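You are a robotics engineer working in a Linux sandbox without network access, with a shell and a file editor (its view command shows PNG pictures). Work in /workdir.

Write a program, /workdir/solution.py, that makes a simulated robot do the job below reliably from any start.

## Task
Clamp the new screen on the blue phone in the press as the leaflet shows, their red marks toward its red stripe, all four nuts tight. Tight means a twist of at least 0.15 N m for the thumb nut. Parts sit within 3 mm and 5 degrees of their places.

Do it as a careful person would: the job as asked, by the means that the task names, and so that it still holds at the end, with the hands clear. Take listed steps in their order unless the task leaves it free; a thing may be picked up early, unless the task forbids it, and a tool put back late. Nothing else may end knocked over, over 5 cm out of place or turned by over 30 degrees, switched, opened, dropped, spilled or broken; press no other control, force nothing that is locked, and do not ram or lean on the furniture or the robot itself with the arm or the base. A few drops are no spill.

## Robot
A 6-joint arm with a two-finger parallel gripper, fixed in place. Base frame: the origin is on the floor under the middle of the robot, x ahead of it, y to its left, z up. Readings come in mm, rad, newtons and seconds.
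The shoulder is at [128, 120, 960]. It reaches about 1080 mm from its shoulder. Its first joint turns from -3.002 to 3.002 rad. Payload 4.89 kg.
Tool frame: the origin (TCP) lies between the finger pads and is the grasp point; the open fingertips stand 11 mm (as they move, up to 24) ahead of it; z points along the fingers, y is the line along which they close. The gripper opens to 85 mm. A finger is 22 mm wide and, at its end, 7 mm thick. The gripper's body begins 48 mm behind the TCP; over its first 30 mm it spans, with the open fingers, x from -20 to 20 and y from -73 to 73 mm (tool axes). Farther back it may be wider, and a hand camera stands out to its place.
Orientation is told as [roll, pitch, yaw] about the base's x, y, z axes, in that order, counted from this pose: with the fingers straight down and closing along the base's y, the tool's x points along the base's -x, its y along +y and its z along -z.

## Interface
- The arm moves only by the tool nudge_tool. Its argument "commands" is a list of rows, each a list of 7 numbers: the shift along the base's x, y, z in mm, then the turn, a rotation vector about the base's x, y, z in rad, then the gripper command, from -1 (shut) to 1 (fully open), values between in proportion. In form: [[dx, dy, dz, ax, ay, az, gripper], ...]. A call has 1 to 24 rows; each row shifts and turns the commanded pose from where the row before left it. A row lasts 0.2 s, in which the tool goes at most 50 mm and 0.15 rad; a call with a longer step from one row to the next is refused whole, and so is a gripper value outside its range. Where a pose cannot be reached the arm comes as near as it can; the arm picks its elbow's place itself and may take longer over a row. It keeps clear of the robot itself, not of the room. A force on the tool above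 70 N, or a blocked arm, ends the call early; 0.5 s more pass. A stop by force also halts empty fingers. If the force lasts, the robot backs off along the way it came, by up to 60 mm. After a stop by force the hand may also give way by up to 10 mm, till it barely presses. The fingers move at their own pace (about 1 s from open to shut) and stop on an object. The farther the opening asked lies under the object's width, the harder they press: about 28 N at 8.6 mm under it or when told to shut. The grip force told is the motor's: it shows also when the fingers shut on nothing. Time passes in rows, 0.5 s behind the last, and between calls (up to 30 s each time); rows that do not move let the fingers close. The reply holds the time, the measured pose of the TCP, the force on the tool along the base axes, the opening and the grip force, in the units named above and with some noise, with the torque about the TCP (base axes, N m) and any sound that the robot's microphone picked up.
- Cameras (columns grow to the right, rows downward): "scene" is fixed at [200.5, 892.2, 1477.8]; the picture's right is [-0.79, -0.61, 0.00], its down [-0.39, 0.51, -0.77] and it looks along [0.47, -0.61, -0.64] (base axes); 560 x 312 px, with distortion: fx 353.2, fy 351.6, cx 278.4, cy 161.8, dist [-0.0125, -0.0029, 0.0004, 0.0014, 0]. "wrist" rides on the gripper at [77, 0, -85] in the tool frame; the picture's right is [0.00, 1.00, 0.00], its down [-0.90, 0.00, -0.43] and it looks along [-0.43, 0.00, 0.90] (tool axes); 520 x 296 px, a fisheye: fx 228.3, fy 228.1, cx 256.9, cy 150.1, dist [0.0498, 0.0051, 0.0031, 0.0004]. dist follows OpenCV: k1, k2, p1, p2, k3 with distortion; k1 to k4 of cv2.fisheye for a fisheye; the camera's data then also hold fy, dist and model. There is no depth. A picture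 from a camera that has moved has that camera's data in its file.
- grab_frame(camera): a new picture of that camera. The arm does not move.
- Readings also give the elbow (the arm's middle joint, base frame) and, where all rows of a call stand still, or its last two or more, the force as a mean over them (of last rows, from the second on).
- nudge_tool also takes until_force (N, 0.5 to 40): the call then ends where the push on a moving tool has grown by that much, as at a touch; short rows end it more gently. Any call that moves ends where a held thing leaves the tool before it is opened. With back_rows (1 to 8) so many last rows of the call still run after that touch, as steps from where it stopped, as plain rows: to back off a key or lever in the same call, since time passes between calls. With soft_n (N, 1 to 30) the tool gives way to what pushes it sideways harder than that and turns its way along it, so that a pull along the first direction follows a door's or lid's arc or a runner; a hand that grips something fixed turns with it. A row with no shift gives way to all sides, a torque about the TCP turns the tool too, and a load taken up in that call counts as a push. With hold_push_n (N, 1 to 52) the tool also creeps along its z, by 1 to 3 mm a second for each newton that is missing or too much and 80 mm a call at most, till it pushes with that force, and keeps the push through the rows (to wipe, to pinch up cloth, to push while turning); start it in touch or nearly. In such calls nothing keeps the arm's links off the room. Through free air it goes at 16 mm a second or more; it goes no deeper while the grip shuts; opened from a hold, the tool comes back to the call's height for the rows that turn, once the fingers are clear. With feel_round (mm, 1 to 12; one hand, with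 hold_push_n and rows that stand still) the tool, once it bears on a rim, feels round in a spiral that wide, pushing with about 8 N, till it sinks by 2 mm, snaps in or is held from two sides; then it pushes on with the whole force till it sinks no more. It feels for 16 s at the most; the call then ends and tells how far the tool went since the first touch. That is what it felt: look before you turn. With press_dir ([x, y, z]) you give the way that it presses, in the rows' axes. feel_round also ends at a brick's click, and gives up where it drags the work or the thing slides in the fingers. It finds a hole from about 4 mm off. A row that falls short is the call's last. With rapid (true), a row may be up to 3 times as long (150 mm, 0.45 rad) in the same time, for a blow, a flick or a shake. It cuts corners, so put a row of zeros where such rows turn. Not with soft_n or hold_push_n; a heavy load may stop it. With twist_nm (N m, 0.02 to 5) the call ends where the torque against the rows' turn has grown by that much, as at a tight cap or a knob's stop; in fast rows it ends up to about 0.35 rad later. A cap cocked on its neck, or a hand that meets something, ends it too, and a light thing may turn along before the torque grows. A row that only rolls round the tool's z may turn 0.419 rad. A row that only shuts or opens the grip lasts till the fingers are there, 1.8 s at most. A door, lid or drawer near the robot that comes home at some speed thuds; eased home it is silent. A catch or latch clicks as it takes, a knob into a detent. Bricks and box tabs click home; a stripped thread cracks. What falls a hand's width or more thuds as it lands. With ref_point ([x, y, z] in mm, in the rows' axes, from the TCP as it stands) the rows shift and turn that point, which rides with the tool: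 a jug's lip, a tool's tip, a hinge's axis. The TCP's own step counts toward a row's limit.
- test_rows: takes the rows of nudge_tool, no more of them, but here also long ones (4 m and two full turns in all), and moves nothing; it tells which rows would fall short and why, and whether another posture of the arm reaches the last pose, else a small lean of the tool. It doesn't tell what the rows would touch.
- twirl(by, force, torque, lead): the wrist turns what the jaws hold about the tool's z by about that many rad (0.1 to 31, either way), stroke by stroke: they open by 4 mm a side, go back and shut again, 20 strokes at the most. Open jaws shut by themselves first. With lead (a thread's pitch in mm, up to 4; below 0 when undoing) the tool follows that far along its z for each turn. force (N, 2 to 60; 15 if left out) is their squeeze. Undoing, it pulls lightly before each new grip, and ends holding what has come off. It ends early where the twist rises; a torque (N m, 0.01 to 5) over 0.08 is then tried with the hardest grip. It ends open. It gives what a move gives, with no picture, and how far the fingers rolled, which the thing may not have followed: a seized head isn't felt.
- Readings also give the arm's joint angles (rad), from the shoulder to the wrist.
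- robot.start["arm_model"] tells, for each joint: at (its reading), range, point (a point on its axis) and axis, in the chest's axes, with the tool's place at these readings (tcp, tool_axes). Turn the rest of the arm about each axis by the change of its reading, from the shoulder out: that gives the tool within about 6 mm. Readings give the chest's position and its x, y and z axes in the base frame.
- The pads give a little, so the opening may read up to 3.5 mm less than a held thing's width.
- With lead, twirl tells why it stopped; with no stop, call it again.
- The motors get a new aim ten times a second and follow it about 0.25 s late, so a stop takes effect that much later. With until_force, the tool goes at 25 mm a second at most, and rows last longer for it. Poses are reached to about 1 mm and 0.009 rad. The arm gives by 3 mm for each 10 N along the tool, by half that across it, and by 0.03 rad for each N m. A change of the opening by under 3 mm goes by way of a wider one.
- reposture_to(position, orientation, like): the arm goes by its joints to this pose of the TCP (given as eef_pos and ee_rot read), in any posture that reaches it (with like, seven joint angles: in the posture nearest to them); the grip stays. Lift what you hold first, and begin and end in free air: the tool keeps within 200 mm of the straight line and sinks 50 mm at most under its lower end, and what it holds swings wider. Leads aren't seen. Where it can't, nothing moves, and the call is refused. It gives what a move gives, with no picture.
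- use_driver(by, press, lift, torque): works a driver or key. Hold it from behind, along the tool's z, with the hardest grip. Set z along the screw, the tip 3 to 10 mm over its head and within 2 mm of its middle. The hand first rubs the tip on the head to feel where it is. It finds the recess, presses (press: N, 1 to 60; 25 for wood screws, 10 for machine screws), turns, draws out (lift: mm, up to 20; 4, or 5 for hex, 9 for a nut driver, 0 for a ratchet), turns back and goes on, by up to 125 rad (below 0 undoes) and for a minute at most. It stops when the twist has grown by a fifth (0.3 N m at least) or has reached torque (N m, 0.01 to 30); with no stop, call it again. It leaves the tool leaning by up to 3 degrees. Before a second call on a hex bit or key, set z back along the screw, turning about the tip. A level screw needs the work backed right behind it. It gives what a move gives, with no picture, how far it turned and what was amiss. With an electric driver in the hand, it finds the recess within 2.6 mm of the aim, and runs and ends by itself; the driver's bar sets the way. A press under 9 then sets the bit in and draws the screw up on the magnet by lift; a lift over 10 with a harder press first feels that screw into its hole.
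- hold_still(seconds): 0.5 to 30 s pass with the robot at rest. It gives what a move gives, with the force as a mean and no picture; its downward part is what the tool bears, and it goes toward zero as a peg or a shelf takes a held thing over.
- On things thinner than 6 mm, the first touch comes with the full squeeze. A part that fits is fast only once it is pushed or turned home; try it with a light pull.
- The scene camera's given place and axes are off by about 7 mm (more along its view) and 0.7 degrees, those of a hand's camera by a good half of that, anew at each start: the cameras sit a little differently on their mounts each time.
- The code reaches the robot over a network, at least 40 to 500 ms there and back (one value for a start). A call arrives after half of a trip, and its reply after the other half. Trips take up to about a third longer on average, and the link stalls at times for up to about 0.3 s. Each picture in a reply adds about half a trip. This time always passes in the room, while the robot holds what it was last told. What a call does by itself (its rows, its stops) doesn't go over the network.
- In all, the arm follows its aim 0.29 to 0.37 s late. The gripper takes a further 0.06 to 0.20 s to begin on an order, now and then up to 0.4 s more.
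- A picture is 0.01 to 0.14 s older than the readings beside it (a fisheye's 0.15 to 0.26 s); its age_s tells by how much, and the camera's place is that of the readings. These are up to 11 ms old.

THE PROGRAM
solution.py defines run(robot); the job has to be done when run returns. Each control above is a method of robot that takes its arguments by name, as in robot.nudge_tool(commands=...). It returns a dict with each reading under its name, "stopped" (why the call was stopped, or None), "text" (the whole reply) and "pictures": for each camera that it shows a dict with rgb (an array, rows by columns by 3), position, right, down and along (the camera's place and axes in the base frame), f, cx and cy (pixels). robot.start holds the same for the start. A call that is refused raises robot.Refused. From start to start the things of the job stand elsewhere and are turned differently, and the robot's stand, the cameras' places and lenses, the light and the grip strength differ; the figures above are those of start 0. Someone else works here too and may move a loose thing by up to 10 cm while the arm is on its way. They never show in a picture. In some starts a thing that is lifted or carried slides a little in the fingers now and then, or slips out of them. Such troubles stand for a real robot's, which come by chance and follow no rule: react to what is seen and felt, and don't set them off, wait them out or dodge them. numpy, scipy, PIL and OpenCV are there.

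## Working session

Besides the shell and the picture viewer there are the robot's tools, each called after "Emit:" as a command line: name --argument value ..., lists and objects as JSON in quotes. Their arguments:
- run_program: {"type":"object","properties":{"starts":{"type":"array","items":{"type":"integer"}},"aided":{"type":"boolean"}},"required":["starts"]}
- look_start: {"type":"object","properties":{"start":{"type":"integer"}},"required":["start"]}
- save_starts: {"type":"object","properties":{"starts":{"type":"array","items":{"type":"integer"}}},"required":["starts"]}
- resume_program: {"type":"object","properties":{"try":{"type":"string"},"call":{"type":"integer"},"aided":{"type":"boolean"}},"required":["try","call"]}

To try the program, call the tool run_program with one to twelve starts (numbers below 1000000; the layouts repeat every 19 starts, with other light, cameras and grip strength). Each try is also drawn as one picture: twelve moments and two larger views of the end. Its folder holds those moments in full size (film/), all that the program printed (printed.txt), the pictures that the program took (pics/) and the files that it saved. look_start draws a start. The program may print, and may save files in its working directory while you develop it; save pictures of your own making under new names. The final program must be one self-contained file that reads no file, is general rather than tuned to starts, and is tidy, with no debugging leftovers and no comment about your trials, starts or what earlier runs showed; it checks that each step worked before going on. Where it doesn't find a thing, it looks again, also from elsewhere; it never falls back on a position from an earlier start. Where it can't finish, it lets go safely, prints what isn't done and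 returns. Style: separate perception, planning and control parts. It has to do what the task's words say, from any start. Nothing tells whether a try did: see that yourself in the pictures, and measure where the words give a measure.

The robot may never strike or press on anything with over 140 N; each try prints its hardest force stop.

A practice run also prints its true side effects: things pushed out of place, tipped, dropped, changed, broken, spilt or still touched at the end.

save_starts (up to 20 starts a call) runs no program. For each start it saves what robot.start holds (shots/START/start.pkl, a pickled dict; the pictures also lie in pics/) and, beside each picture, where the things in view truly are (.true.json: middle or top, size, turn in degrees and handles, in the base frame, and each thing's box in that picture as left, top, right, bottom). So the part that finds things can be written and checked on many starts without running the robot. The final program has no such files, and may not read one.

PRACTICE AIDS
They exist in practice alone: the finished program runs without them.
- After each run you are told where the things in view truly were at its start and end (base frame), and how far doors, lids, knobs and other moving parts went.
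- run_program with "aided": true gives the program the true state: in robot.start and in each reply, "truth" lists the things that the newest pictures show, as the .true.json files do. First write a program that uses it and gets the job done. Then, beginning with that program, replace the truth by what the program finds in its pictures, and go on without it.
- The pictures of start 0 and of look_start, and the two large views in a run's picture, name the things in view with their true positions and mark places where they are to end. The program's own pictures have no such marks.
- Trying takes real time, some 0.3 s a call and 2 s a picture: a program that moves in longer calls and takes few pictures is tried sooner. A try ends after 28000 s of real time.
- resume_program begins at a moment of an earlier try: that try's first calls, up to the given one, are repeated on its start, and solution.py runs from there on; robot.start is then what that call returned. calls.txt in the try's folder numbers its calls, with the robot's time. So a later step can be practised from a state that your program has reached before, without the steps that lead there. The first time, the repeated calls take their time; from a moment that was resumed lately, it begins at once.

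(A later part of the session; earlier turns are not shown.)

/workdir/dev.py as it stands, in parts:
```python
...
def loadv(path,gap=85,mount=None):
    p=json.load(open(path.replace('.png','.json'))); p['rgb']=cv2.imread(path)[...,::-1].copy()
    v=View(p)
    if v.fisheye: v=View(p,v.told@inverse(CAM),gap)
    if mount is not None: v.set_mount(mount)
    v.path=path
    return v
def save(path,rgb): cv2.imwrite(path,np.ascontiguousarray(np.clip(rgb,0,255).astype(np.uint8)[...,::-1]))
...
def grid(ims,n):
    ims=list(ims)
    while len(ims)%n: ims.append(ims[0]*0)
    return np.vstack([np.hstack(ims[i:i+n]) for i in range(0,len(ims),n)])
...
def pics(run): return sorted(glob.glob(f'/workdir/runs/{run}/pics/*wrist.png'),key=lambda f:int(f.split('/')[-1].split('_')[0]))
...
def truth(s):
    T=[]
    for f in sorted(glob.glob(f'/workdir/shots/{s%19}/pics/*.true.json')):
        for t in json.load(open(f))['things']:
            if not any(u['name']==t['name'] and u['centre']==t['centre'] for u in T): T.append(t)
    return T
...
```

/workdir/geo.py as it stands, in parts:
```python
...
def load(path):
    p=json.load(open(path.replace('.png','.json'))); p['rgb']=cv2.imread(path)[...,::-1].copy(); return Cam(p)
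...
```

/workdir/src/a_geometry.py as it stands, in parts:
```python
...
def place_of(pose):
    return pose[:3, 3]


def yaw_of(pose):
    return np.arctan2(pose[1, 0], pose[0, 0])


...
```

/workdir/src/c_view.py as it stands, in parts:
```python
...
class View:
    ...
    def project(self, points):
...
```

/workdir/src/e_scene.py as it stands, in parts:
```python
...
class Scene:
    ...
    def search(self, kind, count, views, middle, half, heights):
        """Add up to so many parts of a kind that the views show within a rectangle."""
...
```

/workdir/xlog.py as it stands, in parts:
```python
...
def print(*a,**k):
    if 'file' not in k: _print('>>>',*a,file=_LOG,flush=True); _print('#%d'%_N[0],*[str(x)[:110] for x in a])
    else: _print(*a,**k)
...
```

```bash
cd /workdir && cat xlog.py dev.py lg.sh mk.sh t6.py; ls runs; ls runs/013_start40 | head -20
```

```text
# ---- development logging ----
import time as _time
np.set_printoptions(suppress=True,linewidth=200,precision=2)
_LOG=open('log.txt','w')
_N=[0,0]
def L(*a): print(*a,file=_LOG,flush=True)
def _e(p): return np.degrees(Rotation.from_matrix(p[:3,:3]).as_euler('xyz'))
def _show(t): return '%s %s rpy %s sup %.2f seen %.2f'%(t.kind.name,place_of(t.pose),_e(t.pose),t.support,t.share_seen)
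class _Spy:
    def __init__(s,r): s.r=r; s.start=r.start; s.Refused=r.Refused
    def __getattr__(s,n):
        f=getattr(s.r,n)
        def g(**k):
            l=f(**k); _N[0]+=1
            if n=='grab_frame': L('   #%d pic %s'%(_N[0],k['camera'])); return l
            if n=='hold_still': return l
            o={a:b for a,b in k.items() if a!='commands'}
            L('   #%d %s%s'%(_N[0],n[:5],len(k.get('commands',''))),o or '','t',l['t'],l['eef_pos'],np.degrees(l['ee_rot']),'F',l.get('mean force',l['ft_force']),l['ft_torque'],'gap',l['finger_gap'],l['finger_force'],('STOP '+l['stopped'][:130]) if l['stopped'] else '',
              {a:b for a,b in l.items() if not a.startswith('stopped') and a not in ('t','eef_pos','ee_rot','ft_force','mean force','ft_torque','finger_gap','finger_force','text','joint angles','elbow','chest position','chest axes','pictures','truth',"joints allow a turn about the tool's z of")} or '')
            return l
        return g
def _wrap(obj,name,before=None,after=None):
    f=obj[name] if isinstance(obj,dict) else getattr(obj,name)
    def g(*a,**k):
        if before: before(*a,**k)
        r=f(*a,**k)
        if after: after(r,*a,**k)
        return r
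    if isinstance(obj,dict): obj[name]=g
    else: setattr(obj,name,g)
_G=globals(); _T={}
def _stock(r,sc,views):
    L('STOCK press',place_of(sc.press),_e(sc.press),'leaflet',place_of(sc.leaflet),_e(sc.leaflet))
    for t in sc.things: L('  ',_show(t),'SEATED' if t.seat else '')
_wrap(Scene,'take_stock',after=_stock)
_wrap(_G,'calibrate',after=lambda r,v,l:L('MOUNT',repr(r.round(5).tolist()),[_show(t) for t in l]))
_wrap(_G,'track',after=lambda r,t,v:L('VERIFY' if t.seat else 'TRACK',*((_show(r),'moved',place_of(r.pose)-place_of(t.pose),'%.1f'%np.degrees(wrap(yaw_of(r.pose)-yaw_of(t.pose)))) if r else ('FAILED',_show(t)))))
_wrap(_G,'find_in_hand',after=lambda r,k,v,ih:L('INHAND',_show(r),'d',place_of(r.pose)-place_of(ih),_e(r.pose@inverse(ih))))
_wrap(Planner,'next_move',after=lambda r,p,t,s:L('PLAN',r and (_show(r[0]),'grasp',place_of(r[1].hand),_e(r[1].hand),'cost %.0f'%r[1].cost,'seat',place_of(r[2].pose))))
_wrap(Planner,'putting_aside',after=lambda r,*a:L('ASIDE',r is not None and place_of(r)))
_wrap(Arm,'settle',before=lambda a,t,**k:L('SETTLE',place_of(t),_e(t)))
_wrap(Job,'insert',after=lambda r,j,s:L('INSERT',r,s.kind.name,j.held and 'miss %s %s'%(place_of(inverse(j.scene.press@s.pose)@j.arm.pose@j.held.pose),_e(inverse(j.scene.press@s.pose)@j.arm.pose@j.held.pose))))
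_print=print
def print(*a,**k):
    if 'file' not in k: _print('>>>',*a,file=_LOG,flush=True); _print('#%d'%_N[0],*[str(x)[:110] for x in a])
    else: _print(*a,**k)
_run=run
def run(robot):
    t=_time.process_time(); _run(_Spy(robot)); L('CPU',_time.process_time()-t)
import glob,json,sys
exec(''.join(open(f).read() for f in sorted(glob.glob('/workdir/src/[a-z]_*.py'))))
np.set_printoptions(suppress=True,linewidth=170,precision=2)
CAM=np.eye(4); CAM[:3,:3]=Rotation.from_matrix(np.array([[0,1,0],[.9035,0,.4287],[.4287,0,-.9035]]).T).as_matrix(); CAM[:3,3]=[-77.3,-.5,84.9]
def loadv(path,gap=85,mount=None):
    p=json.load(open(path.replace('.png','.json'))); p['rgb']=cv2.imread(path)[...,::-1].copy()
    v=View(p)
    if v.fisheye: v=View(p,v.told@inverse(CAM),gap)
    if mount is not None: v.set_mount(mount)
    v.path=path
    return v
def save(path,rgb): cv2.imwrite(path,np.ascontiguousarray(np.clip(rgb,0,255).astype(np.uint8)[...,::-1]))
def overlay(v,things,k=4,mask=False,reach=2):
    im=cv2.resize(np.clip(v.rgb,0,255).astype(np.uint8),None,fx=k,fy=k,interpolation=cv2.INTER_CUBIC)
    if mask:
        cs,_=cv2.findContours(cv2.resize(v.clear,None,fx=k,fy=k,interpolation=cv2.INTER_NEAREST),cv2.RETR_LIST,cv2.CHAIN_APPROX_NONE); cv2.drawContours(im,cs,-1,(255,0,255),1)
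    for t in things:
        m=match_edges(v,t.kind,t.pose,reach)
        if m is None: continue
        e=m.errors(t.pose)
        for p,ee,s in zip(v.project(transform(t.pose,m.points)),e,m.strength):
            q=(p+.5)*k-.5; cv2.circle(im,(int(q[0]*16),int(q[1]*16)),int(16*max(.7,k/4)),(0,255,0) if abs(ee)<1 and s>WEAKEST_EDGE else (255,0,0),-1,cv2.LINE_AA,4)
    return im
def crop(v,things,P,r=40,k=5,out=None,**kw):
    im=overlay(v,things,k,**kw); u,w=(v.project(np.array(P,float))+.5)*k
    im=cv2.getRectSubPix(im,(2*r*k,2*r*k),(round(u)+.5,round(w)+.5))[::-1,::-1]
    return im if out is None else cv2.resize(im,(out,out),interpolation=cv2.INTER_AREA)
def grid(ims,n):
    ims=list(ims)
    while len(ims)%n: ims.append(ims[0]*0)
    return np.vstack([np.hstack(ims[i:i+n]) for i in range(0,len(ims),n)])
def show(t): return '%s %s yaw %.2f sup %.2f seen %.2f'%(t.kind.name,place_of(t.pose),np.degrees(yaw_of(t.pose)),t.support,t.share_seen)
def pics(run): return sorted(glob.glob(f'/workdir/runs/{run}/pics/*wrist.png'),key=lambda f:int(f.split('/')[-1].split('_')[0]))
def survey_run(s): return pics(('009' if s<29 else '010')+f'_start{s}')
def truth(s):
    T=[]
    for f in sorted(glob.glob(f'/workdir/shots/{s%19}/pics/*.true.json')):
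        for t in json.load(open(f))['things']:
            if not any(u['name']==t['name'] and u['centre']==t['centre'] for u in T): T.append(t)
    return T
import pickle
KINDS={k.name:k for k in (PRESS,PHONE,SCREEN,PAD,PLATE,BAR,WASHER,STOP,NUT)}
KINDS.update({'yellow rubber pad':PAD,'nylon washer':WASHER})
def calibrated(s):
    m,th=pickle.load(open(f'/workdir/v/cal{s}.pkl','rb'))
    return [loadv(f,mount=m) for f in survey_run(s)[1:]],[Thing(KINDS[n],p) for n,p in th]
def mosaic(V,g):
    tot,w=0,1e-9
    for v in V:
        rgb,seen=top_view(v,g); d=place_of(v.pose)-g; k=seen*np.abs(d[...,2])**3/(d**2).sum(-1)**2
        tot=tot+rgb*k[...,None]; w=w+k
    return tot/w[...,None]
#!/bin/bash
# lg.sh run from to : log lines between call numbers
awk -v a=$2 -v b=$3 '/^   #/{n=substr($1,2)+0} n>=a&&n<=b' runs/$1/log.txt | sed -e 's/; the commanded.*//' -e "s/'hold_push_n': \([0-9]*\), 'feel_round': \([0-9]*\), 'press_dir': \[0, 0, -1\]/feel \1 \2/" -e "s/: the force on the tool changed by as much as was asked/ FORCE/" -e "s/{'stops so far[^}]*}//" -e 's/array//g' -e 's/  */ /g' | cut -c1-${4:-210}
#!/bin/bash
cd /workdir; cat src/[a-z]_*.py "$@" > solution.py; python3 -m py_compile solution.py
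from dev import *
import time,os
def scene_of(s):
    f=f'v/scene{s}.pkl'
    if not os.path.exists(f):
        V,th=calibrated(s); sc=Scene(th[0].pose,find_leaflet(V,th[0].pose)); sc.take_stock(V)
        pickle.dump((sc.press,sc.leaflet,[(t.kind.name,t.pose,t.support) for t in sc.things]),open(f,'wb'))
    p,l,th=pickle.load(open(f,'rb')); sc=Scene(p,l); sc.things=[Thing(KINDS[n],q,u) for n,q,u in th]; sc.rests=[replace(t) for t in sc.things]
    return sc
if __name__=='__main__':
  for s in map(int,sys.argv[1:]):
    t0=time.time(); sc=scene_of(s); t1=time.time()
    pl=Planner(sc,Reach(pickle.load(open(f'shots/{s%19}/start.pkl','rb'))))
    out=[]
    for seats in STEPS:
        kind=seats[0].kind
        for k in range(8):
            if not sc.vacant(seats): break
            if not sc.loose(kind): out.append('MISSING '+kind.name); break
            mv=pl.next_move(sc.loose(kind),sc.vacant(seats))
            if not mv: out.append('STUCK %s %s'%(kind.name,[place_of(inverse(sc.press)@t.pose).round() for t in sc.loose(kind)])); break
            th,g,seat=mv; sc.things.remove(th)
            c,h=pl.seating(g.in_hand,seat); c0=pl.visit_cost(th.pose@g.hand,kind,th.pose[2,3],obstacles(sc))
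            e=np.degrees(Rotation.from_matrix(g.hand[:3,:3]).as_euler('xyz'))
            tag='%s(c%d r%d p%d k%d s%d)'%(kind.name.split()[-1],g.cost,round(e[0]),round(e[1]),c0,c)
            if h is None:
                h=pl.putting_aside(kind,g.in_hand); out.append('ASIDE '+tag+(' NOPLACE' if h is None else str(place_of(inverse(sc.press)@h).round())))
                if h is None: break
                th.pose=h@g.in_hand
            else:
                th.pose=sc.press@seat.pose; th.seat=seat
                if g.cost>0 or c0>8 or c>8: out.append(tag)
            sc.things.append(th)
    print(s,len(sc.rests),'minsup %.2f'%min(t.support for t in sc.rests),'%.0f+%.0fs'%(t1-t0,time.time()-t1),*out,flush=True)
002_start1
003_start0
004_start0
005_start0
006_start0
007_start0
008_start0
009_start19
009_start20
009_start21
009_start22
009_start23
009_start24
009_start25
009_start26
009_start27
009_start28
010_start29
010_start30
010_start31
010_start32
010_start33
010_start34
010_start35
010_start36
010_start37
011_start38
012_start38
013_start38
013_start39
013_start40
calls.txt
film
film.png
log.txt
pics
printed.txt
solution.py
```

View /workdir/runs/013_start40/film.png

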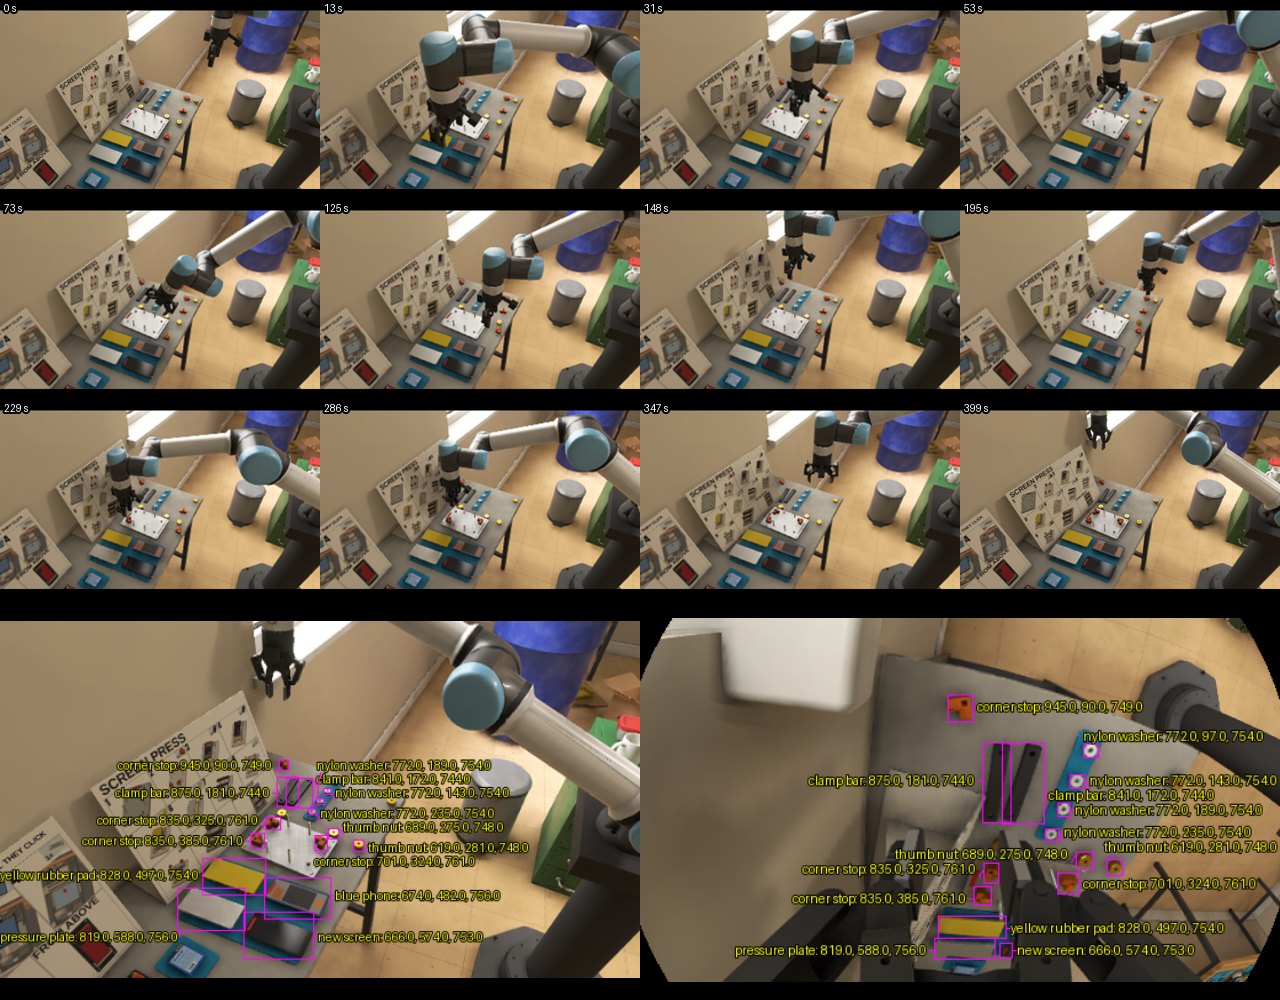

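```bash
cd /workdir && cat runs/013_start40/printed.txt; grep -n "STOCK\|STOP" runs/013_start40/log.txt | cut -c1-220; ls runs/013_start40/pics | head -150 | tr '\n' ' '; ls runs/013_start40/film
```

```text
#64 Looking again: the corner stop isn't where it was
#180 Looking again: stopped in row 3: the force on the tool passed its limit at 101 N (the readings are from after 
#216 Stopped: row 1 steps farther than a row can; nothing moved
#216 Not done: mounting a corner stop, mounting a blue phone, mounting a new screen, mounting a rubber pad, mountin
43:STOCK press [768.09 353.62 751.95] [ 0.  0. -0.] leaflet [909.1  351.62 739.95] [0.   0.   0.29]
92:STOCK press [768.09 353.62 751.95] [ 0.  0. -0.] leaflet [909.1  351.62 739.95] [0.   0.   0.29]
132:   #119 nudge8 {'until_force': 3} t 221.9 [840.8, 385.1, 779.2] [-0.29  1.89 -0.17] F [0.1, -0.2, 0.4] [0.01, -0.01, 0.05] gap 26.2 36.0 STOP stopped in row 8: the force on the tool changed by as much as was asked; t
158:   #141 nudge8 {'until_force': 3} t 255.9 [694.9, 324.5, 778.8] [-0.11  0.69  0.52] F [-1.1, 0.3, 0.3] [-0.01, -0.02, -0.02] gap 26.2 29.3 STOP stopped in row 8: the force on the tool changed by as much as was asked;
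193:   #172 nudge8 {'until_force': 3} t 300.7 [840.5, 324.8, 786.1] [-0.29  2.18  0.23] F [-0.3, -0.2, 0.2] [-0.03, 0.01, 0.03] gap 26.3 30.0 STOP stopped in row 6: the force on the tool changed by as much as was asked; 
194:   #173 nudge4 {'hold_push_n': 10, 'feel_round': 3, 'press_dir': [0, 0, -1]} t 307.8 [840.9, 325.0, 778.5] [-0.17  2.41  0.46] F [0.93, 0.9, 6.69] [-0.01, -0.03, 0.0] gap 26.3 30.3 STOP stopped in row 4: it sank and 
203:   #180 nudge3  t 321.1 [965.7, 70.8, 890.9] [ -3.78   4.07 109.09] F [-0.6, 1.2, 1.2] [-0.03, 0.03, 0.0] gap 35.4 0.1 STOP stopped in row 3: the force on the tool passed its limit at 101 N (the readings are from aft
229:STOCK press [768.09 353.62 751.95] [ 0.  0. -0.] leaflet [909.1  351.62 739.95] [0.   0.   0.29]
000_scene.json 000_scene.png 000_wrist.json 000_wrist.png 002_scene.json 002_scene.png 004_wrist.json 004_wrist.png 008_wrist.json 008_wrist.png 011_wrist.json 011_wrist.png 015_wrist.json 015_wrist.png 019_wrist.json 019_wrist.png 022_wrist.json 022_wrist.png 026_wrist.json 026_wrist.png 030_wrist.json 030_wrist.png 033_wrist.json 033_wrist.png 037_wrist.json 037_wrist.png 041_wrist.json 041_wrist.png 044_wrist.json 044_wrist.png 048_wrist.json 048_wrist.png 052_wrist.json 052_wrist.png 056_wrist.json 056_wrist.png 059_wrist.json 059_wrist.png 063_wrist.json 063_wrist.png 067_wrist.json 067_wrist.png 070_wrist.json 070_wrist.png 074_wrist.json 074_wrist.png 078_wrist.json 078_wrist.png 085_wrist.json 085_wrist.png 089_wrist.json 089_wrist.png 092_wrist.json 092_wrist.png 096_wrist.json 096_wrist.png 099_wrist.json 099_wrist.png 102_wrist.json 102_wrist.png 106_wrist.json 106_wrist.png 109_wrist.json 109_wrist.png 113_wrist.json 113_wrist.png 116_wrist.json 116_wrist.png 119_wrist.json 119_wrist.png 124_wrist.json 124_wrist.png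 136_wrist.json 136_wrist.png 147_wrist.json 147_wrist.png 151_wrist.json 151_wrist.png 162_wrist.json 162_wrist.png 172_wrist.json 172_wrist.png 175_wrist.json 175_wrist.png 191_wrist.json 191_wrist.png 207_wrist.json 207_wrist.png 215_wrist.json 215_wrist.png 218_wrist.json 218_wrist.png 221_wrist.json 221_wrist.png 224_wrist.json 224_wrist.png 228_wrist.json 228_wrist.png 231_wrist.json 231_wrist.png 234_wrist.json 234_wrist.png 237_wrist.json 237_wrist.png 240_wrist.json 240_wrist.png 244_wrist.json 244_wrist.png 247_wrist.json 247_wrist.png 00_0s.png
01_13s.png
02_31s.png
03_53s.png
04_73s.png
05_125s.png
06_148s.png
07_195s.png
08_229s.png
09_286s.png
10_347s.png
11_399s.png
```

```bash
cd /workdir && export OMP_NUM_THREADS=1 OPENBLAS_NUM_THREADS=1; cat > t8.py <<'E'
from dev import *
import re
m=np.array(eval(re.search(r'MOUNT (\[.*?\])',open('runs/013_start40/log.txt').read()).group(1)))
P=pics('013_start40')
V={p.split('/')[-1][:3]:loadv(p,mount=m) for p in P}
for k,v in V.items(): print(k,place_of(v.hand),np.degrees(yaw_of(v.hand)).round())
ks=['037','041','099','102','231','234','237','240','244','247']
ims=[]
for k in ks:
    im=np.clip(V[k].rgb,0,255).astype(np.uint8).copy(); cv2.putText(im,k,(5,20),0,.6,(255,255,0),2); ims.append(im)
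save('v/a.png',grid(ims,3))
E
python3 t8.py | tr '\n' ';'; ./lg.sh 013_start40 174 216 | head -60
```

```text
000 [ 550.15  107.66 1024.24] -0.0;004 [ 550.15  107.66 1024.24] -0.0;008 [ 669.47  338.53 1023.65] -0.0;011 [ 672.14  487.4  1025.03] -0.0;015 [ 646.26  612.1  1023.44] -0.0;019 [665.17 584.83 939.76] -0.0;022 [767.07 520.21 938.36] -0.0;026 [773.95 353.92 940.24] -0.0;030 [656.17 393.51 937.66] -0.0;033 [655.46 215.52 938.65] -0.0;037 [784.86 204.54 938.55] -0.0;041 [828.24  55.15 938.63] -0.0;044 [665.27  44.6  938.56] -0.0;048 [764.15 278.52 868.17] -90.0;052 [714.47 279.58 857.6 ] -90.0;056 [789.28 255.69 857.54] -0.0;059 [789.3  305.24 868.28] -0.0;063 [790.25 356.1  857.03] -0.0;067 [713.94 332.09 856.53] 90.0;070 [763.75 331.24 868.53] 90.0;074 [741.38 318.7  868.46] 150.0;078 [640.44 384.16 811.54] 6.0;085 [668.16 586.85 941.34] 0.0;089 [771.07 514.63 940.55] 0.0;092 [777.48 353.74 943.56] 0.0;096 [657.69 394.44 943.47] 0.0;099 [657.39 214.32 944.87] 0.0;102 [789.43 204.41 941.03] -0.0;106 [829.35  52.8  942.05] -0.0;109 [669.75  43.8  941.35] -0.0;113 [794.98 301.82 861.11] -0.0;116 [792.85 353.5  871.45] -0.0;119 [793.37 404.35 860.46] -0.0;124 [659.09 101.26 811.89] 41.0;136 [842.   385.44 803.71] 0.0;147 [841.45 383.44 824.67] -0.0;151 [630.42 197.06 811.32] 60.0;162 [694.29 322.93 801.67] -0.0;172 [696.19 324.26 824.19] 0.0;175 [601.   331.06 812.46] 85.0;191 [842.14 321.5  802.63] -0.0;207 [841.71 324.05 822.23] 0.0;215 [668.44 581.1  942.03] -68.0;218 [771.92 516.21 941.31] -68.0;221 [780.01 351.52 942.1 ] -68.0;224 [657.52 391.62 942.8 ] -68.0;228 [657.73 209.72 942.5 ] -68.0;231 [787.94 203.88 941.97] -69.0;234 [829.77  54.39 941.87] -69.0;237 [668.95  44.66 942.09] -69.0;240 [793.08 304.69 859.96] -0.0;244 [793.72 352.08 872.59] -0.0;247 [795.35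 402.06 862.35] -0.0; #174 nudge1 t 309.4 [841.8, 325.6, 777.6] [-0.17 2.41 0.46] F [-0.14, -0.31, 0.49] [-0.01, 0.01, 0.02] gap 35.4 0.1 
 #175 nudge4 t 311.1 [841.2, 325.3, 797.3] [-0.17 2.29 0.52] F [0.3, -0.1, -0.7] [0.01, 0.01, 0.04] gap 35.4 0.2 
 #176 nudge2 t 312.5 [841.2, 324.5, 822.5] [-0.17 2.29 0.52] F [-0.3, -0.5, -0.2] [0.02, -0.02, -0.03] gap 35.4 0.1 
 #178 pic wrist
VERIFY corner stop [834.89 323.68 751.95] rpy [ 0. 0. 89.75] sup 0.99 seen 1.00 moved [0.4 0.47 0. ] -0.2
PLAN ('corner stop [945.47 87.73 739.95] rpy [ 0. 0. 21.71] sup 0.94 seen 1.00', 'grasp', ([ -0. , -12.9 , 27.94]), ([ 0., -7., 90.]), 'cost 11', 'seat', ([-66.4, 30.4, 0. ]))
 #179 nudge18 t 319.5 [946.9, 83.6, 937.5] [ -0.52 -6.7 108.69] F [0.3, 0.0, -0.3] [-0.01, -0.01, 0.0] gap 35.4 0.1 {'out of reach, approached as far as the arm can': 'row 18 (row 18: joint 3 at its end (1 is a
 #180 nudge3 t 321.1 [965.7, 70.8, 890.9] [ -3.78 4.07 109.09] F [-0.6, 1.2, 1.2] [-0.03, 0.03, 0.0] gap 35.4 0.1 STOP stopped in row 3: the force on the tool passed its limit at 101 N (the readings are from af
>>> Looking again: stopped in row 3: the force on the tool passed its limit at 101 N (the readings are from after the stop)
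 #181 nudge1 t 323.5 [965.1, 69.9, 893.3] [ -3.78 2.41 109.61] F [0.1, -0.22, 0.15] [-0.01, 0.02, 0.0] gap 85.1 0.0 
 #182 nudge24 t 329.2 [710.9, 509.5, 935.2] [ -0.4 -2.58 -42.91] F [-0.2, 0.6, -0.7] [-0.01, 0.01, -0.01] gap 85.1 0.1 
 #183 nudge4 t 331.0 [667.9, 582.5, 940.8] [ 0. -2.81 -68.18] F [0.0, -0.4, 0.1] [-0.03, 0.01, 0.0] gap 85.1 0.1 
 #185 pic wrist
 #186 nudge4 t 334.5 [771.0, 517.2, 941.5] [ 0. -2.81 -68.24] F [0.5, -0.6, -0.9] [-0.04, -0.03, -0.02] gap 85.1 0.1 
 #188 pic wrist
 #189 nudge5 t 338.3 [779.2, 352.5, 941.7] [ 0.06 -2.81 -68.18] F [0.7, 0.0, 0.3] [0.01, 0.06, -0.01] gap 85.1 0.1 
 #191 pic wrist
 #192 nudge4 t 341.9 [656.9, 392.9, 942.6] [ 0.17 -2.98 -68.18] F [0.6, 0.4, 0.0] [-0.01, -0.04, 0.03] gap 85.1 0.2 
 #194 pic wrist
 #195 nudge5 t 345.6 [657.2, 210.6, 942.3] [ 0.06 -2.69 -68.18] F [0.4, 0.6, -0.5] [0.02, 0.0, 0.01] gap 85.1 0.0 
 #197 pic wrist
 #198 nudge4 t 349.1 [787.8, 205.3, 941.9] [ 0.11 -0.52 -68.7 ] F [0.2, 0.9, -0.6] [-0.01, 0.05, -0.01] gap 85.1 0.1 
 #200 pic wrist
 #201 nudge4 t 352.7 [829.2, 55.2, 941.7] [ 0.29 -0.4 -68.7 ] F [0.1, -0.2, -0.3] [0.01, 0.03, -0.01] gap 85.1 0.1 
 #203 pic wrist
 #204 nudge5 t 356.5 [668.6, 46.2, 941.9] [ 0.52 -0.57 -68.7 ] F [-0.8, -0.7, -0.4] [0.01, -0.02, 0.03] gap 85.1 0.1 
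 #206 pic wrist
 #207 nudge14 t 362.1 [792.5, 305.6, 859.5] [24.81 -0.29 -0.11] F [0.1, 1.4, -0.4] [-0.02, 0.0, -0.05] gap 85.1 0.1 
 #209 pic wrist
 #210 nudge4 t 365.6 [793.1, 353.0, 872.5] [ 0.4 0. -0.17] F [-0.1, 0.5, -0.6] [-0.02, -0.02, 0.02] gap 85.1 0.0 
 #212 pic wrist
 #213 nudge4 t 369.1 [794.6, 402.9, 862.4] [-24.69 -0.11 -0.17] F [0.1, -0.2, -0.7] [0.01, 0.02, -0.03] gap 85.1 0.1 
 #215 pic wrist
STOCK press [768.09 353.62 751.95] [ 0. 0. -0.] leaflet [909.1 351.62 739.95] [0. 0. 0.29]
 corner stop [834.49 384.02 751.95] rpy [ 0. 0. 180.] sup 0.00 seen 0.00 SEATED
 corner stop [701.69 323.22 751.95] rpy [ 0. 0. -0.] sup 0.00 seen 0.00 SEATED
 corner stop [834.49 323.22 751.95] rpy [ 0. 0. 90.] sup 0.00 seen 0.00 SEATED
 corner stop [944.41 88.1 741.94] rpy [ 0. 0. 20.61] sup 0.92 seen 1.00 
 blue phone [674.44 481.07 751.95] rpy [0. 0. 5.47] sup 0.98 seen 1.00 
 new screen [665.46 572.57 751.95] rpy [0. 0. 5.57] sup 0.87 seen 1.00 
 rubber pad [828.21 495.71 751.95] rpy [0. 0. 5.38] sup 1.00 seen 1.00 
 pressure plate [817.85 587.49 756.64] rpy [0. 0. 5.36] sup 0.81 seen 1.00 
 clamp bar [841.3 171.14 739.95] rpy [ 0. 0. 91.78] sup 0.96 seen 1.00 
 clamp bar [875.09 179.63 739.95] rpy [ 0. 0. 98.17] sup 0.96 seen 1.00 
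 washer [771.69 233.39 751.95] rpy [0. 0. 0.] sup 0.99 seen 1.00 
 washer [771.87 187.38 751.95] rpy [0. 0. 0.] sup 0.97 seen 1.00 
 washer [772. 141.46 751.95] rpy [0. 0. 0.] sup 0.97 seen 1.00 
 washer [772.11 95.31 751.95] rpy [0. 0. 0.] sup 0.96 seen 1.00 
 thumb nut [688.68 273.79 739.95] rpy [0. 0. 0.] sup 0.89 seen 1.00 
 thumb nut [602.73 99.51 739.95] rpy [0. 0. 0.] sup 0.83 seen 1.00 
 thumb nut [619.14 279.99 739.95] rpy [0. 0. 0.] sup 0.80 seen 1.00 
 thumb nut [837.7 272.65 739.95] rpy [0. 0. 0.] sup 0.77 seen 1.00 
PLAN ('corner stop [944.41 88.1 741.94] rpy [ 0. 0. 20.61] sup 0.92 seen 1.00', 'grasp', ([ -0. , -12.9 , 27.94]), ([ 0., -7., 90.]), 'cost 11', 'seat', ([-66.4, 30.4, 0. ]))
 #216 nudge21 t 398.8 [936.5, 99.3, 997.3] [ -1.72 -6.42 102.62] F [0.4, -0.9, 0.5] [-0.02, -0.02, 0.03] gap 34.8 0.0 {'out of reach, approached as far as the arm can': 'row 20 (row 20: joint 3 at its end (1 is
>>> Stopped: row 1 steps farther than a row can; nothing moved
>>> Not done: mounting a corner stop, mounting a blue phone, mounting a new screen, mounting a rubber pad, mounting a pressure plate, mounting a clamp bar, mounting a clamp bar, mounting a washer, mounting a wa
CPU 109.959560259
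```

View /workdir/v/a.png

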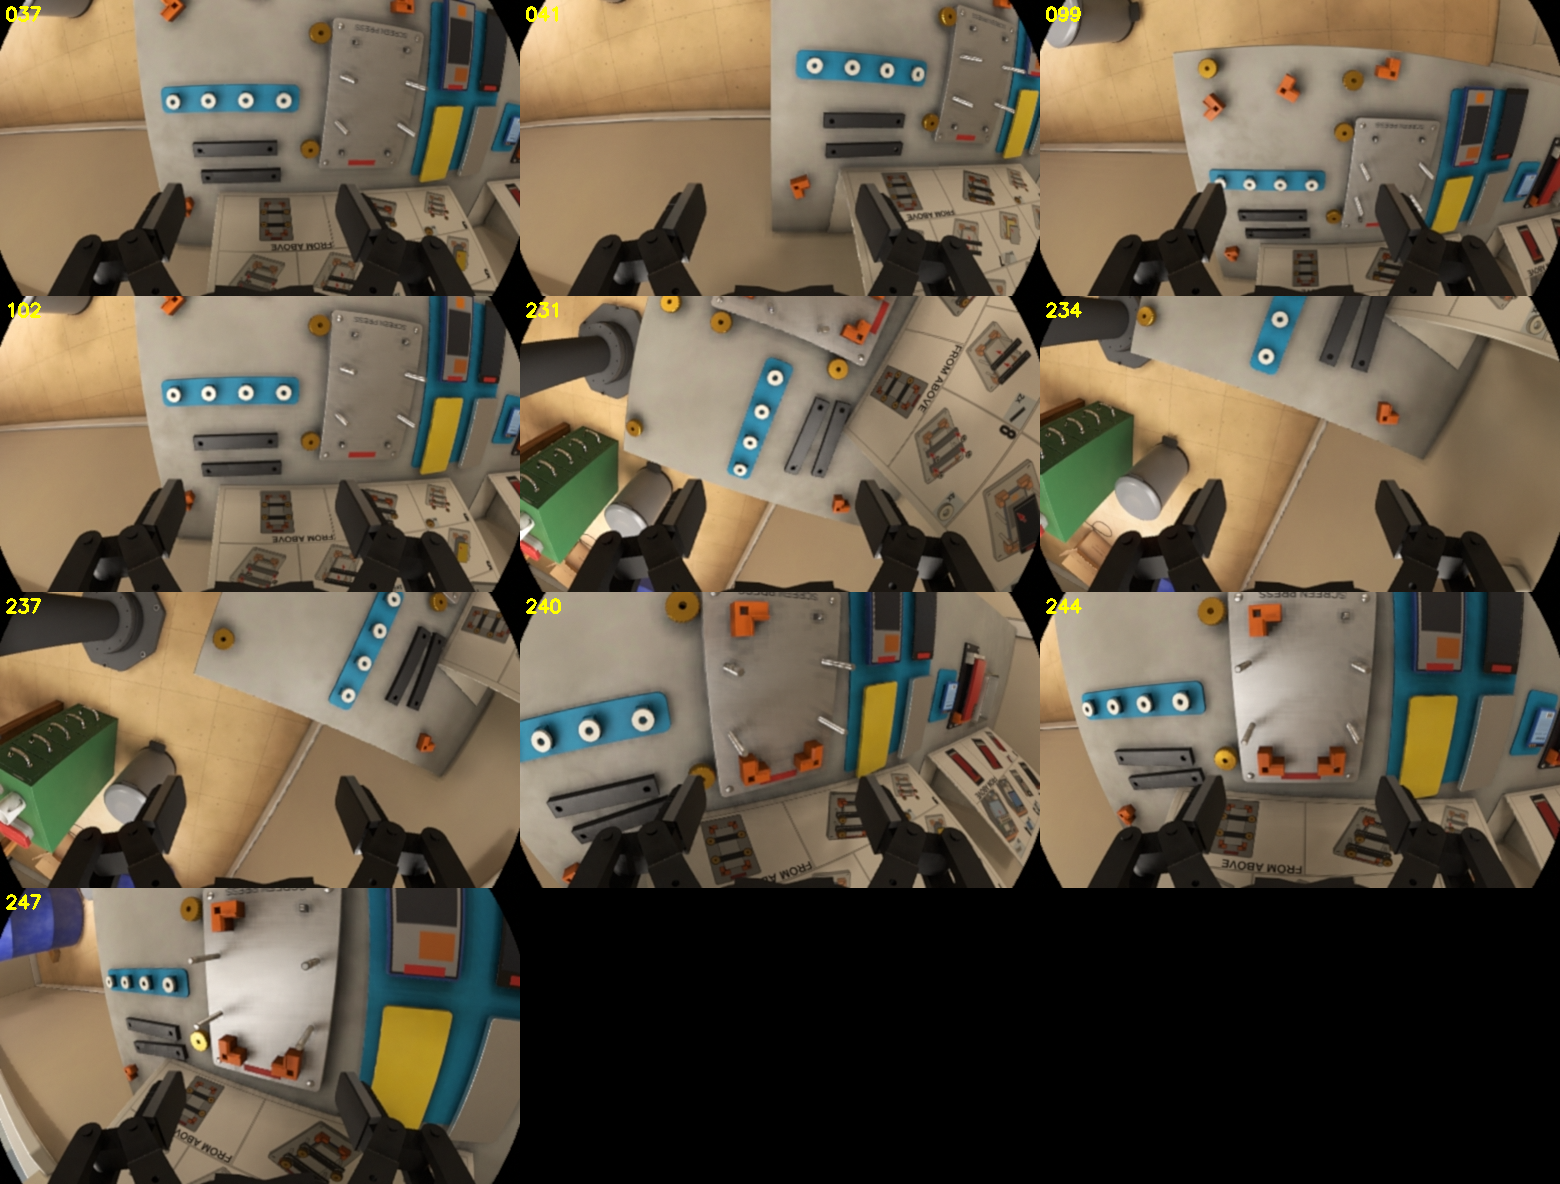

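```bash
cd /workdir && export OMP_NUM_THREADS=1 OPENBLAS_NUM_THREADS=1; cat > t8.py <<'E'
from dev import *
ims=[]
for s in range(19):
    f=glob.glob(f'shots/{s}/pics/*scene.png')[0]; v=loadv(f)
    T=truth(s); pr=[t for t in T if 'press'==t['name'] or t['name'].endswith(' press')]
    import pickle
    p,l,th=pickle.load(open(f'v/scene{s+19}.pkl','rb'))
    print(s,place_of(p).round(),(place_of(v.pose)-place_of(p)).round())
    im=np.clip(v.rgb,0,255).astype(np.uint8).copy(); cv2.putText(im,str(s),(5,20),0,.6,(255,255,0),2); ims.append(im)
save('v/a.png',grid(ims[:12],3))
E
python3 t8.py
```

```text
0 [719. 405. 752.] [-518.  487.  726.]
1 [769. 355. 752.] [-555.  741.  966.]
2 [767. 355. 752.] [-444.  453.  867.]
3 [718. 355. 752.] [-289. -709.  632.]
4 [769. 255. 752.] [-369. -711.  581.]
5 [668. 456. 752.] [-419.  461.  759.]
6 [767. 404. 752.] [-578.  575.  623.]
7 [667. 304. 752.] [-559. -602.  680.]
8 [819. 304. 752.] [-527.  615.  593.]
9 [768. 404. 752.] [-444.  629.  725.]
10 [718. 305. 752.] [-439. -547.  749.]
11 [768. 305. 752.] [-489.  427.  815.]
12 [718. 304. 752.] [-552.  545.  665.]
13 [767. 306. 752.] [-248. -493.  846.]
14 [818. 304. 752.] [-358. -581.  890.]
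15 [668. 405. 752.] [-267.  638.  671.]
16 [767. 356. 752.] [-557. -723.  631.]
17 [768. 256. 753.] [-280. -672.  708.]
18 [818. 355. 752.] [-318.  627.  767.]
```

View /workdir/v/a.png

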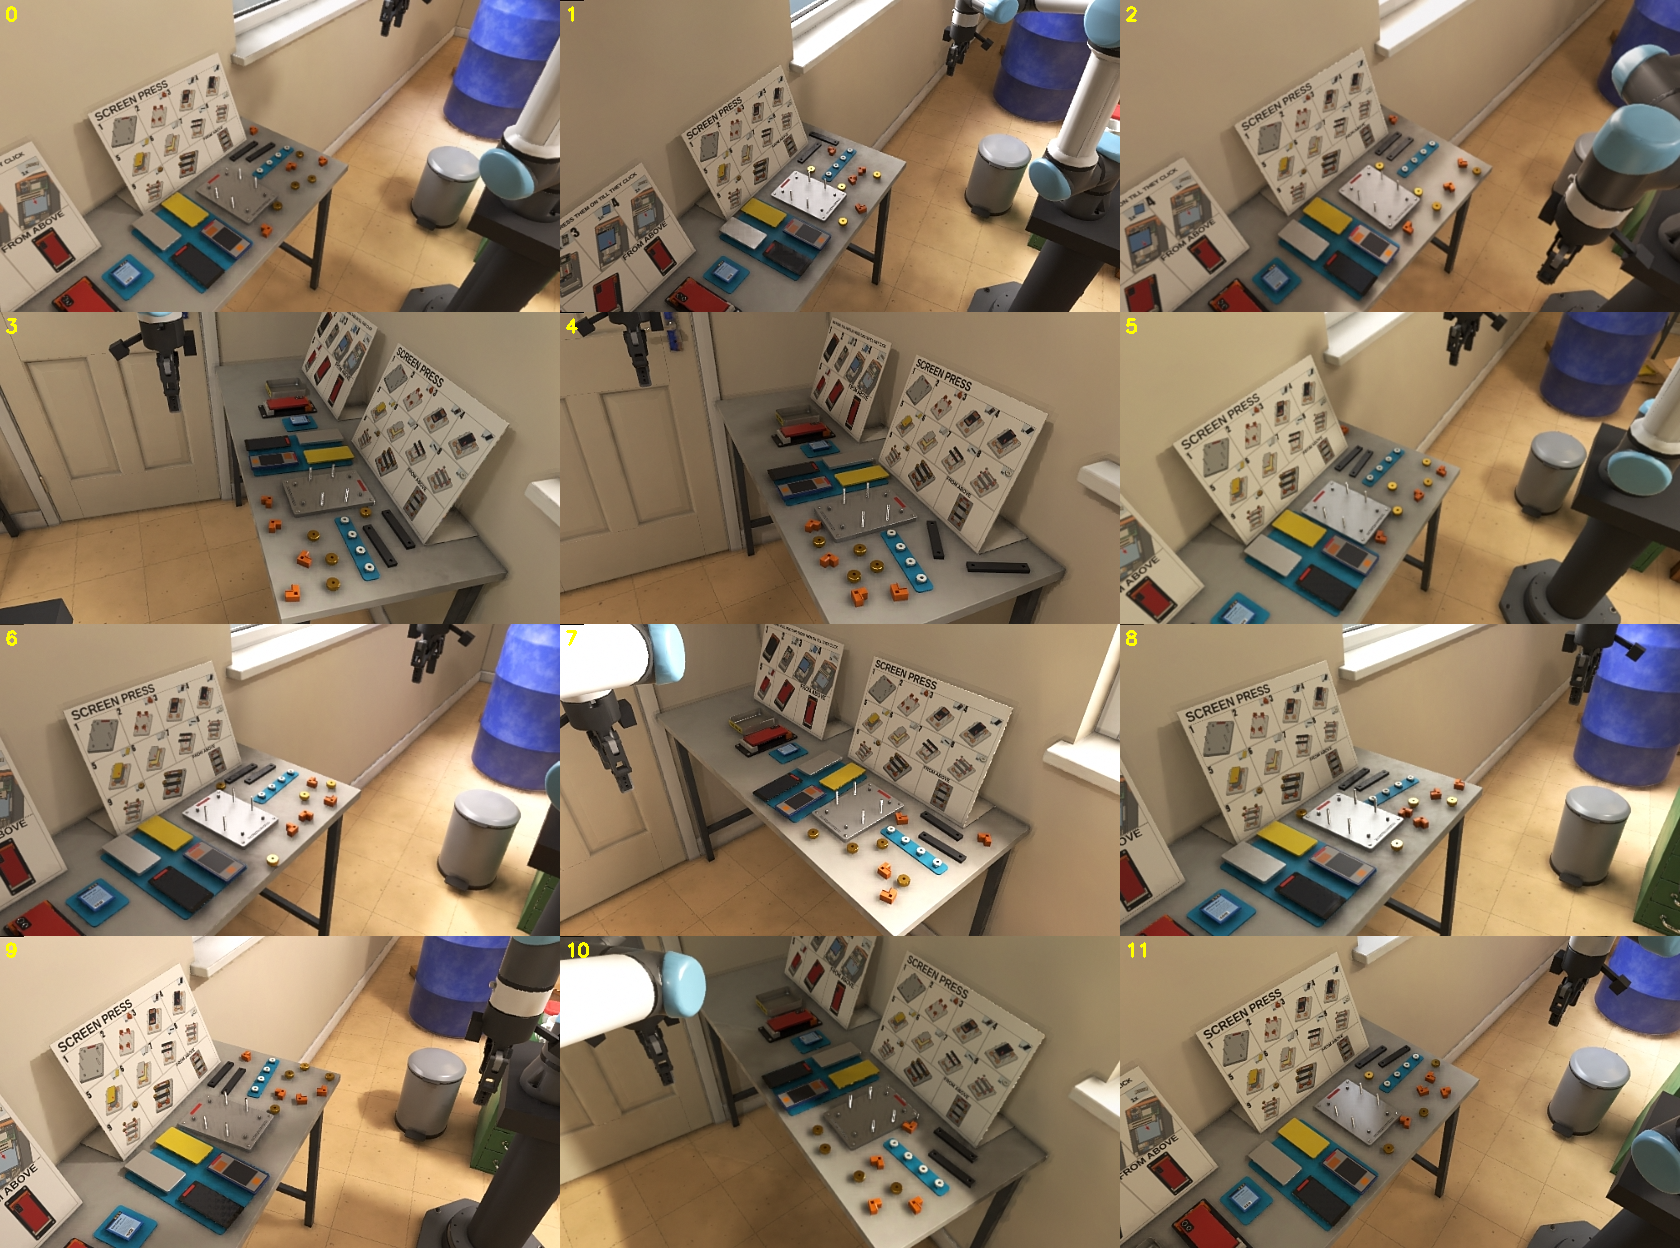

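```bash
cd /workdir && export OMP_NUM_THREADS=1 OPENBLAS_NUM_THREADS=1; cat > t8.py <<'E'
from dev import *
from scipy.optimize import least_squares
def tri(obs):
    VV=[]
    for s,px in obs.items():
        v=loadv(glob.glob(f'shots/{s}/pics/*scene.png')[0]); p=pickle.load(open(f'v/scene{s+19}.pkl','rb'))[0]; VV.append((v,place_of(p),px))
    r=least_squares(lambda X:np.concatenate([v.project(X+p)-px for v,p,px in VV]),[250,-300,150.]); print(r.x.round(),r.fun.round())
tri({0:(239,62),3:(527,171),4:(519,155),7:(486,123),6:(233,48),8:(226,48),2:(263,47),10:(510,153)})
tri({3:(508,262),4:(506,260),7:(470,205),10:(487,217)})
for s in range(19):
    p,l,th=pickle.load(open(f'v/scene{s+19}.pkl','rb'))
    print(s,place_of(p).round(),[(t['name'],(np.array(t['centre'])-place_of(p)).round()[:2].tolist(),t.get('turn')) for t in truth(s) if t['centre'][0]-p[0,3]>115 and t['centre'][1]<p[1,3]])
print(truth(0)[0])
E
python3 t8.py
```

```text
[ 240. -295.  221.] [ 2.  6.  2. -2. -6. -2. -2.  4.  2.  1. -0.  3.  2.  3. 11. -6.]
[ 339. -278.  -74.] [ 3.  0. -5. -2. -4.  3.  6.  1.]
0 [719. 405. 752.] [('corner stop', [159.0, -258.0], None)]
1 [769. 355. 752.] []
2 [767. 355. 752.] [('clamp bar', [118.0, -176.0], None), ('corner stop', [178.0, -265.0], None)]
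3 [718. 355. 752.] []
4 [769. 255. 752.] [('clamp bar', [155.0, -257.0], None)]
5 [668. 456. 752.] [('corner stop', [205.0, -264.0], None)]
6 [767. 404. 752.] []
7 [667. 304. 752.] [('corner stop', [148.0, -266.0], None)]
8 [819. 304. 752.] []
9 [768. 404. 752.] []
10 [718. 305. 752.] [('clamp bar', [115.0, -177.0], None)]
11 [768. 305. 752.] []
12 [718. 304. 752.] [('clamp bar', [158.0, -264.0], None)]
13 [767. 306. 752.] [('clamp bar', [117.0, -155.0], None), ('thumb nut', [177.0, -249.0], None)]
14 [818. 304. 752.] [('clamp bar', [116.0, -123.0], None)]
15 [668. 405. 752.] [('corner stop', [175.0, -263.0], None)]
16 [767. 356. 752.] []
17 [768. 256. 753.] [('corner stop', [209.0, -265.0], None)]
18 [818. 355. 752.] [('corner stop', [138.0, -271.0], None)]
{'name': 'blue phone', 'centre': [630.0, 542.0, 756.0], 'size': [58.0, 130.0, 8.0], 'yaw': -91.0, 'tilt': 0, 'foot_top_z': [752.0, 760.0], 'box': [199, 218, 252, 260]}
```

```bash
cd /workdir && grep -n "twirl" runs/013_start39/log.txt | cut -c1-420 | head -20; grep -l twirl runs/*/calls.txt; grep -i "twirl" runs/00*/printed.txt | cut -c1-500 | head -20; python3 - <<'E'
import pickle,numpy as np
s=pickle.load(open('/workdir/shots/0/start.pkl','rb')); print(s['arm_model'])
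E
```

```text
587:   #520 twirl0 {'by': 31.0, 'torque': 0.07, 'lead': 1.0} t 1012.8 [797.1, 402.8, 818.2] [   1.2     1.09 -130.81] F [-0.28, -0.01, 0.04] [-0.03, 0.03, 0.0] gap 38.5 0.0  {'fingers rolled': 17.977, 'strokes': 7}
588:   #521 twirl0 {'by': 31.0, 'torque': 0.07, 'lead': 1.0} t 1079.7 [797.5, 403.2, 816.3] [   1.32    0.69 -130.58] F [0.04, -0.08, 0.04] [0.03, 0.0, 0.02] gap 38.5 0.0  {'fingers rolled': 15.708, 'strokes': 6}
589:   #522 twirl0 {'by': 31.0, 'torque': 0.07, 'lead': 1.0} t 1136.3 [797.7, 403.3, 815.0] [   1.2    0.  -106.4] F [0.12, -0.07, 0.06] [-0.01, -0.01, 0.01] gap 38.5 0.0 STOP the twist at the wrist rose to the torque asked for {'fingers rolled': 6.946, 'strokes': 6}
693:   #615 twirl0 {'by': 31.0, 'torque': 0.07, 'lead': 1.0} t 1384.8 [738.7, 402.9, 819.1] [  -1.49   -0.57 -129.89] F [0.0, 0.04, -0.19] [0.0, 0.02, 0.01] gap 38.4 0.1  {'fingers rolled': 14.835, 'strokes': 6}
694:   #616 twirl0 {'by': 31.0, 'torque': 0.07, 'lead': 1.0} t 1452.0 [737.7, 402.2, 817.2] [  -1.43   -0.69 -130.  ] F [0.3, 0.47, -0.08] [0.02, 0.0, -0.02] gap 38.4 0.0  {'fingers rolled': 15.708, 'strokes': 6}
695:   #617 twirl0 {'by': 31.0, 'torque': 0.07, 'lead': 1.0} t 1515.3 [738.2, 402.7, 816.8] [ -0.4    1.09 -77.58] F [0.07, 0.0, 0.03] [-0.01, 0.0, 0.03] gap 38.4 0.1 STOP the twist at the wrist rose to the torque asked for {'fingers rolled': 10.036, 'strokes': 7}
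runs/008_start0/calls.txt
runs/013_start39/calls.txt
runs/008_start0/printed.txt:twirl t 620.5 [747.7, 453.0, 819.3] [0.009, 0.021, -2.259] F [-0.13, 0.14, -0.19] [0.0, 0.01, -0.03] gap 39.5 0.1  {'stops so far': '1, the hardest at 70 N', 'fingers rolled': 17.977, 'strokes': 7}
runs/008_start0/printed.txt:twirl t 691.0 [747.7, 452.8, 816.7] [0.013, -0.016, -0.578] F [0.1, -0.25, -0.17] [0.0, -0.03, -0.03] gap 38.8 0.1 the twist at the wrist rose to the torque asked for {'stops so far': '1, the hardest at 70 N', 'fingers rolled': 11.554, 'strokes': 7}
runs/008_start0/printed.txt:twirl t 706.1 [747.8, 452.8, 816.8] [0.012, -0.011, -0.939] F [-0.05, -0.13, -0.18] [0.01, 0.02, 0.01] gap 39.7 0.0 the twist at the wrist rose to the torque asked for {'stops so far': '1, the hardest at 70 N', 'fingers rolled': 0.227, 'strokes': 2}
{'at': [-0.51644, 0.03456, 0.0, 1.65597, 1.6907, 1.5708, -0.51644], 'range': [[-2.96706, 2.96706], [-1.65806, 1.95477], [0.0, 0.0], [0.03491, 2.86234], [-1.15192, 4.76475], [-2.96706, 2.96706], [-3.05433, 3.05433]], 'point': [[60.0, 0.0, 0.0], [128.1, 120.0, 0.0], [128.1, 120.0, 0.0], [76.2, -1.2, 424.7], [414.7, -193.4, 377.9], [477.4, -82.9, 377.9], [564.3, -132.3, 277.9]], 'axis': [[0.0, 0.0, 1.0], [0.4938, 0.8696, 0.0], [0.0, 0.0, 0.0], [0.4938, 0.8696, 0.0], [-0.4938, -0.8696, 0.0], [-0.8696, 0.4938, 0.0], [0.0001, 0.0, -1.0]], 'slides': [False, False, False, False, False, False, False], 'tcp': [564.4, -132.3, 135.8], 'tool_axes': [[-1.0, 0.0, -0.0001], [0.0, 1.0, 0.0], [0.0001, 0.0, -1.0]]}
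```

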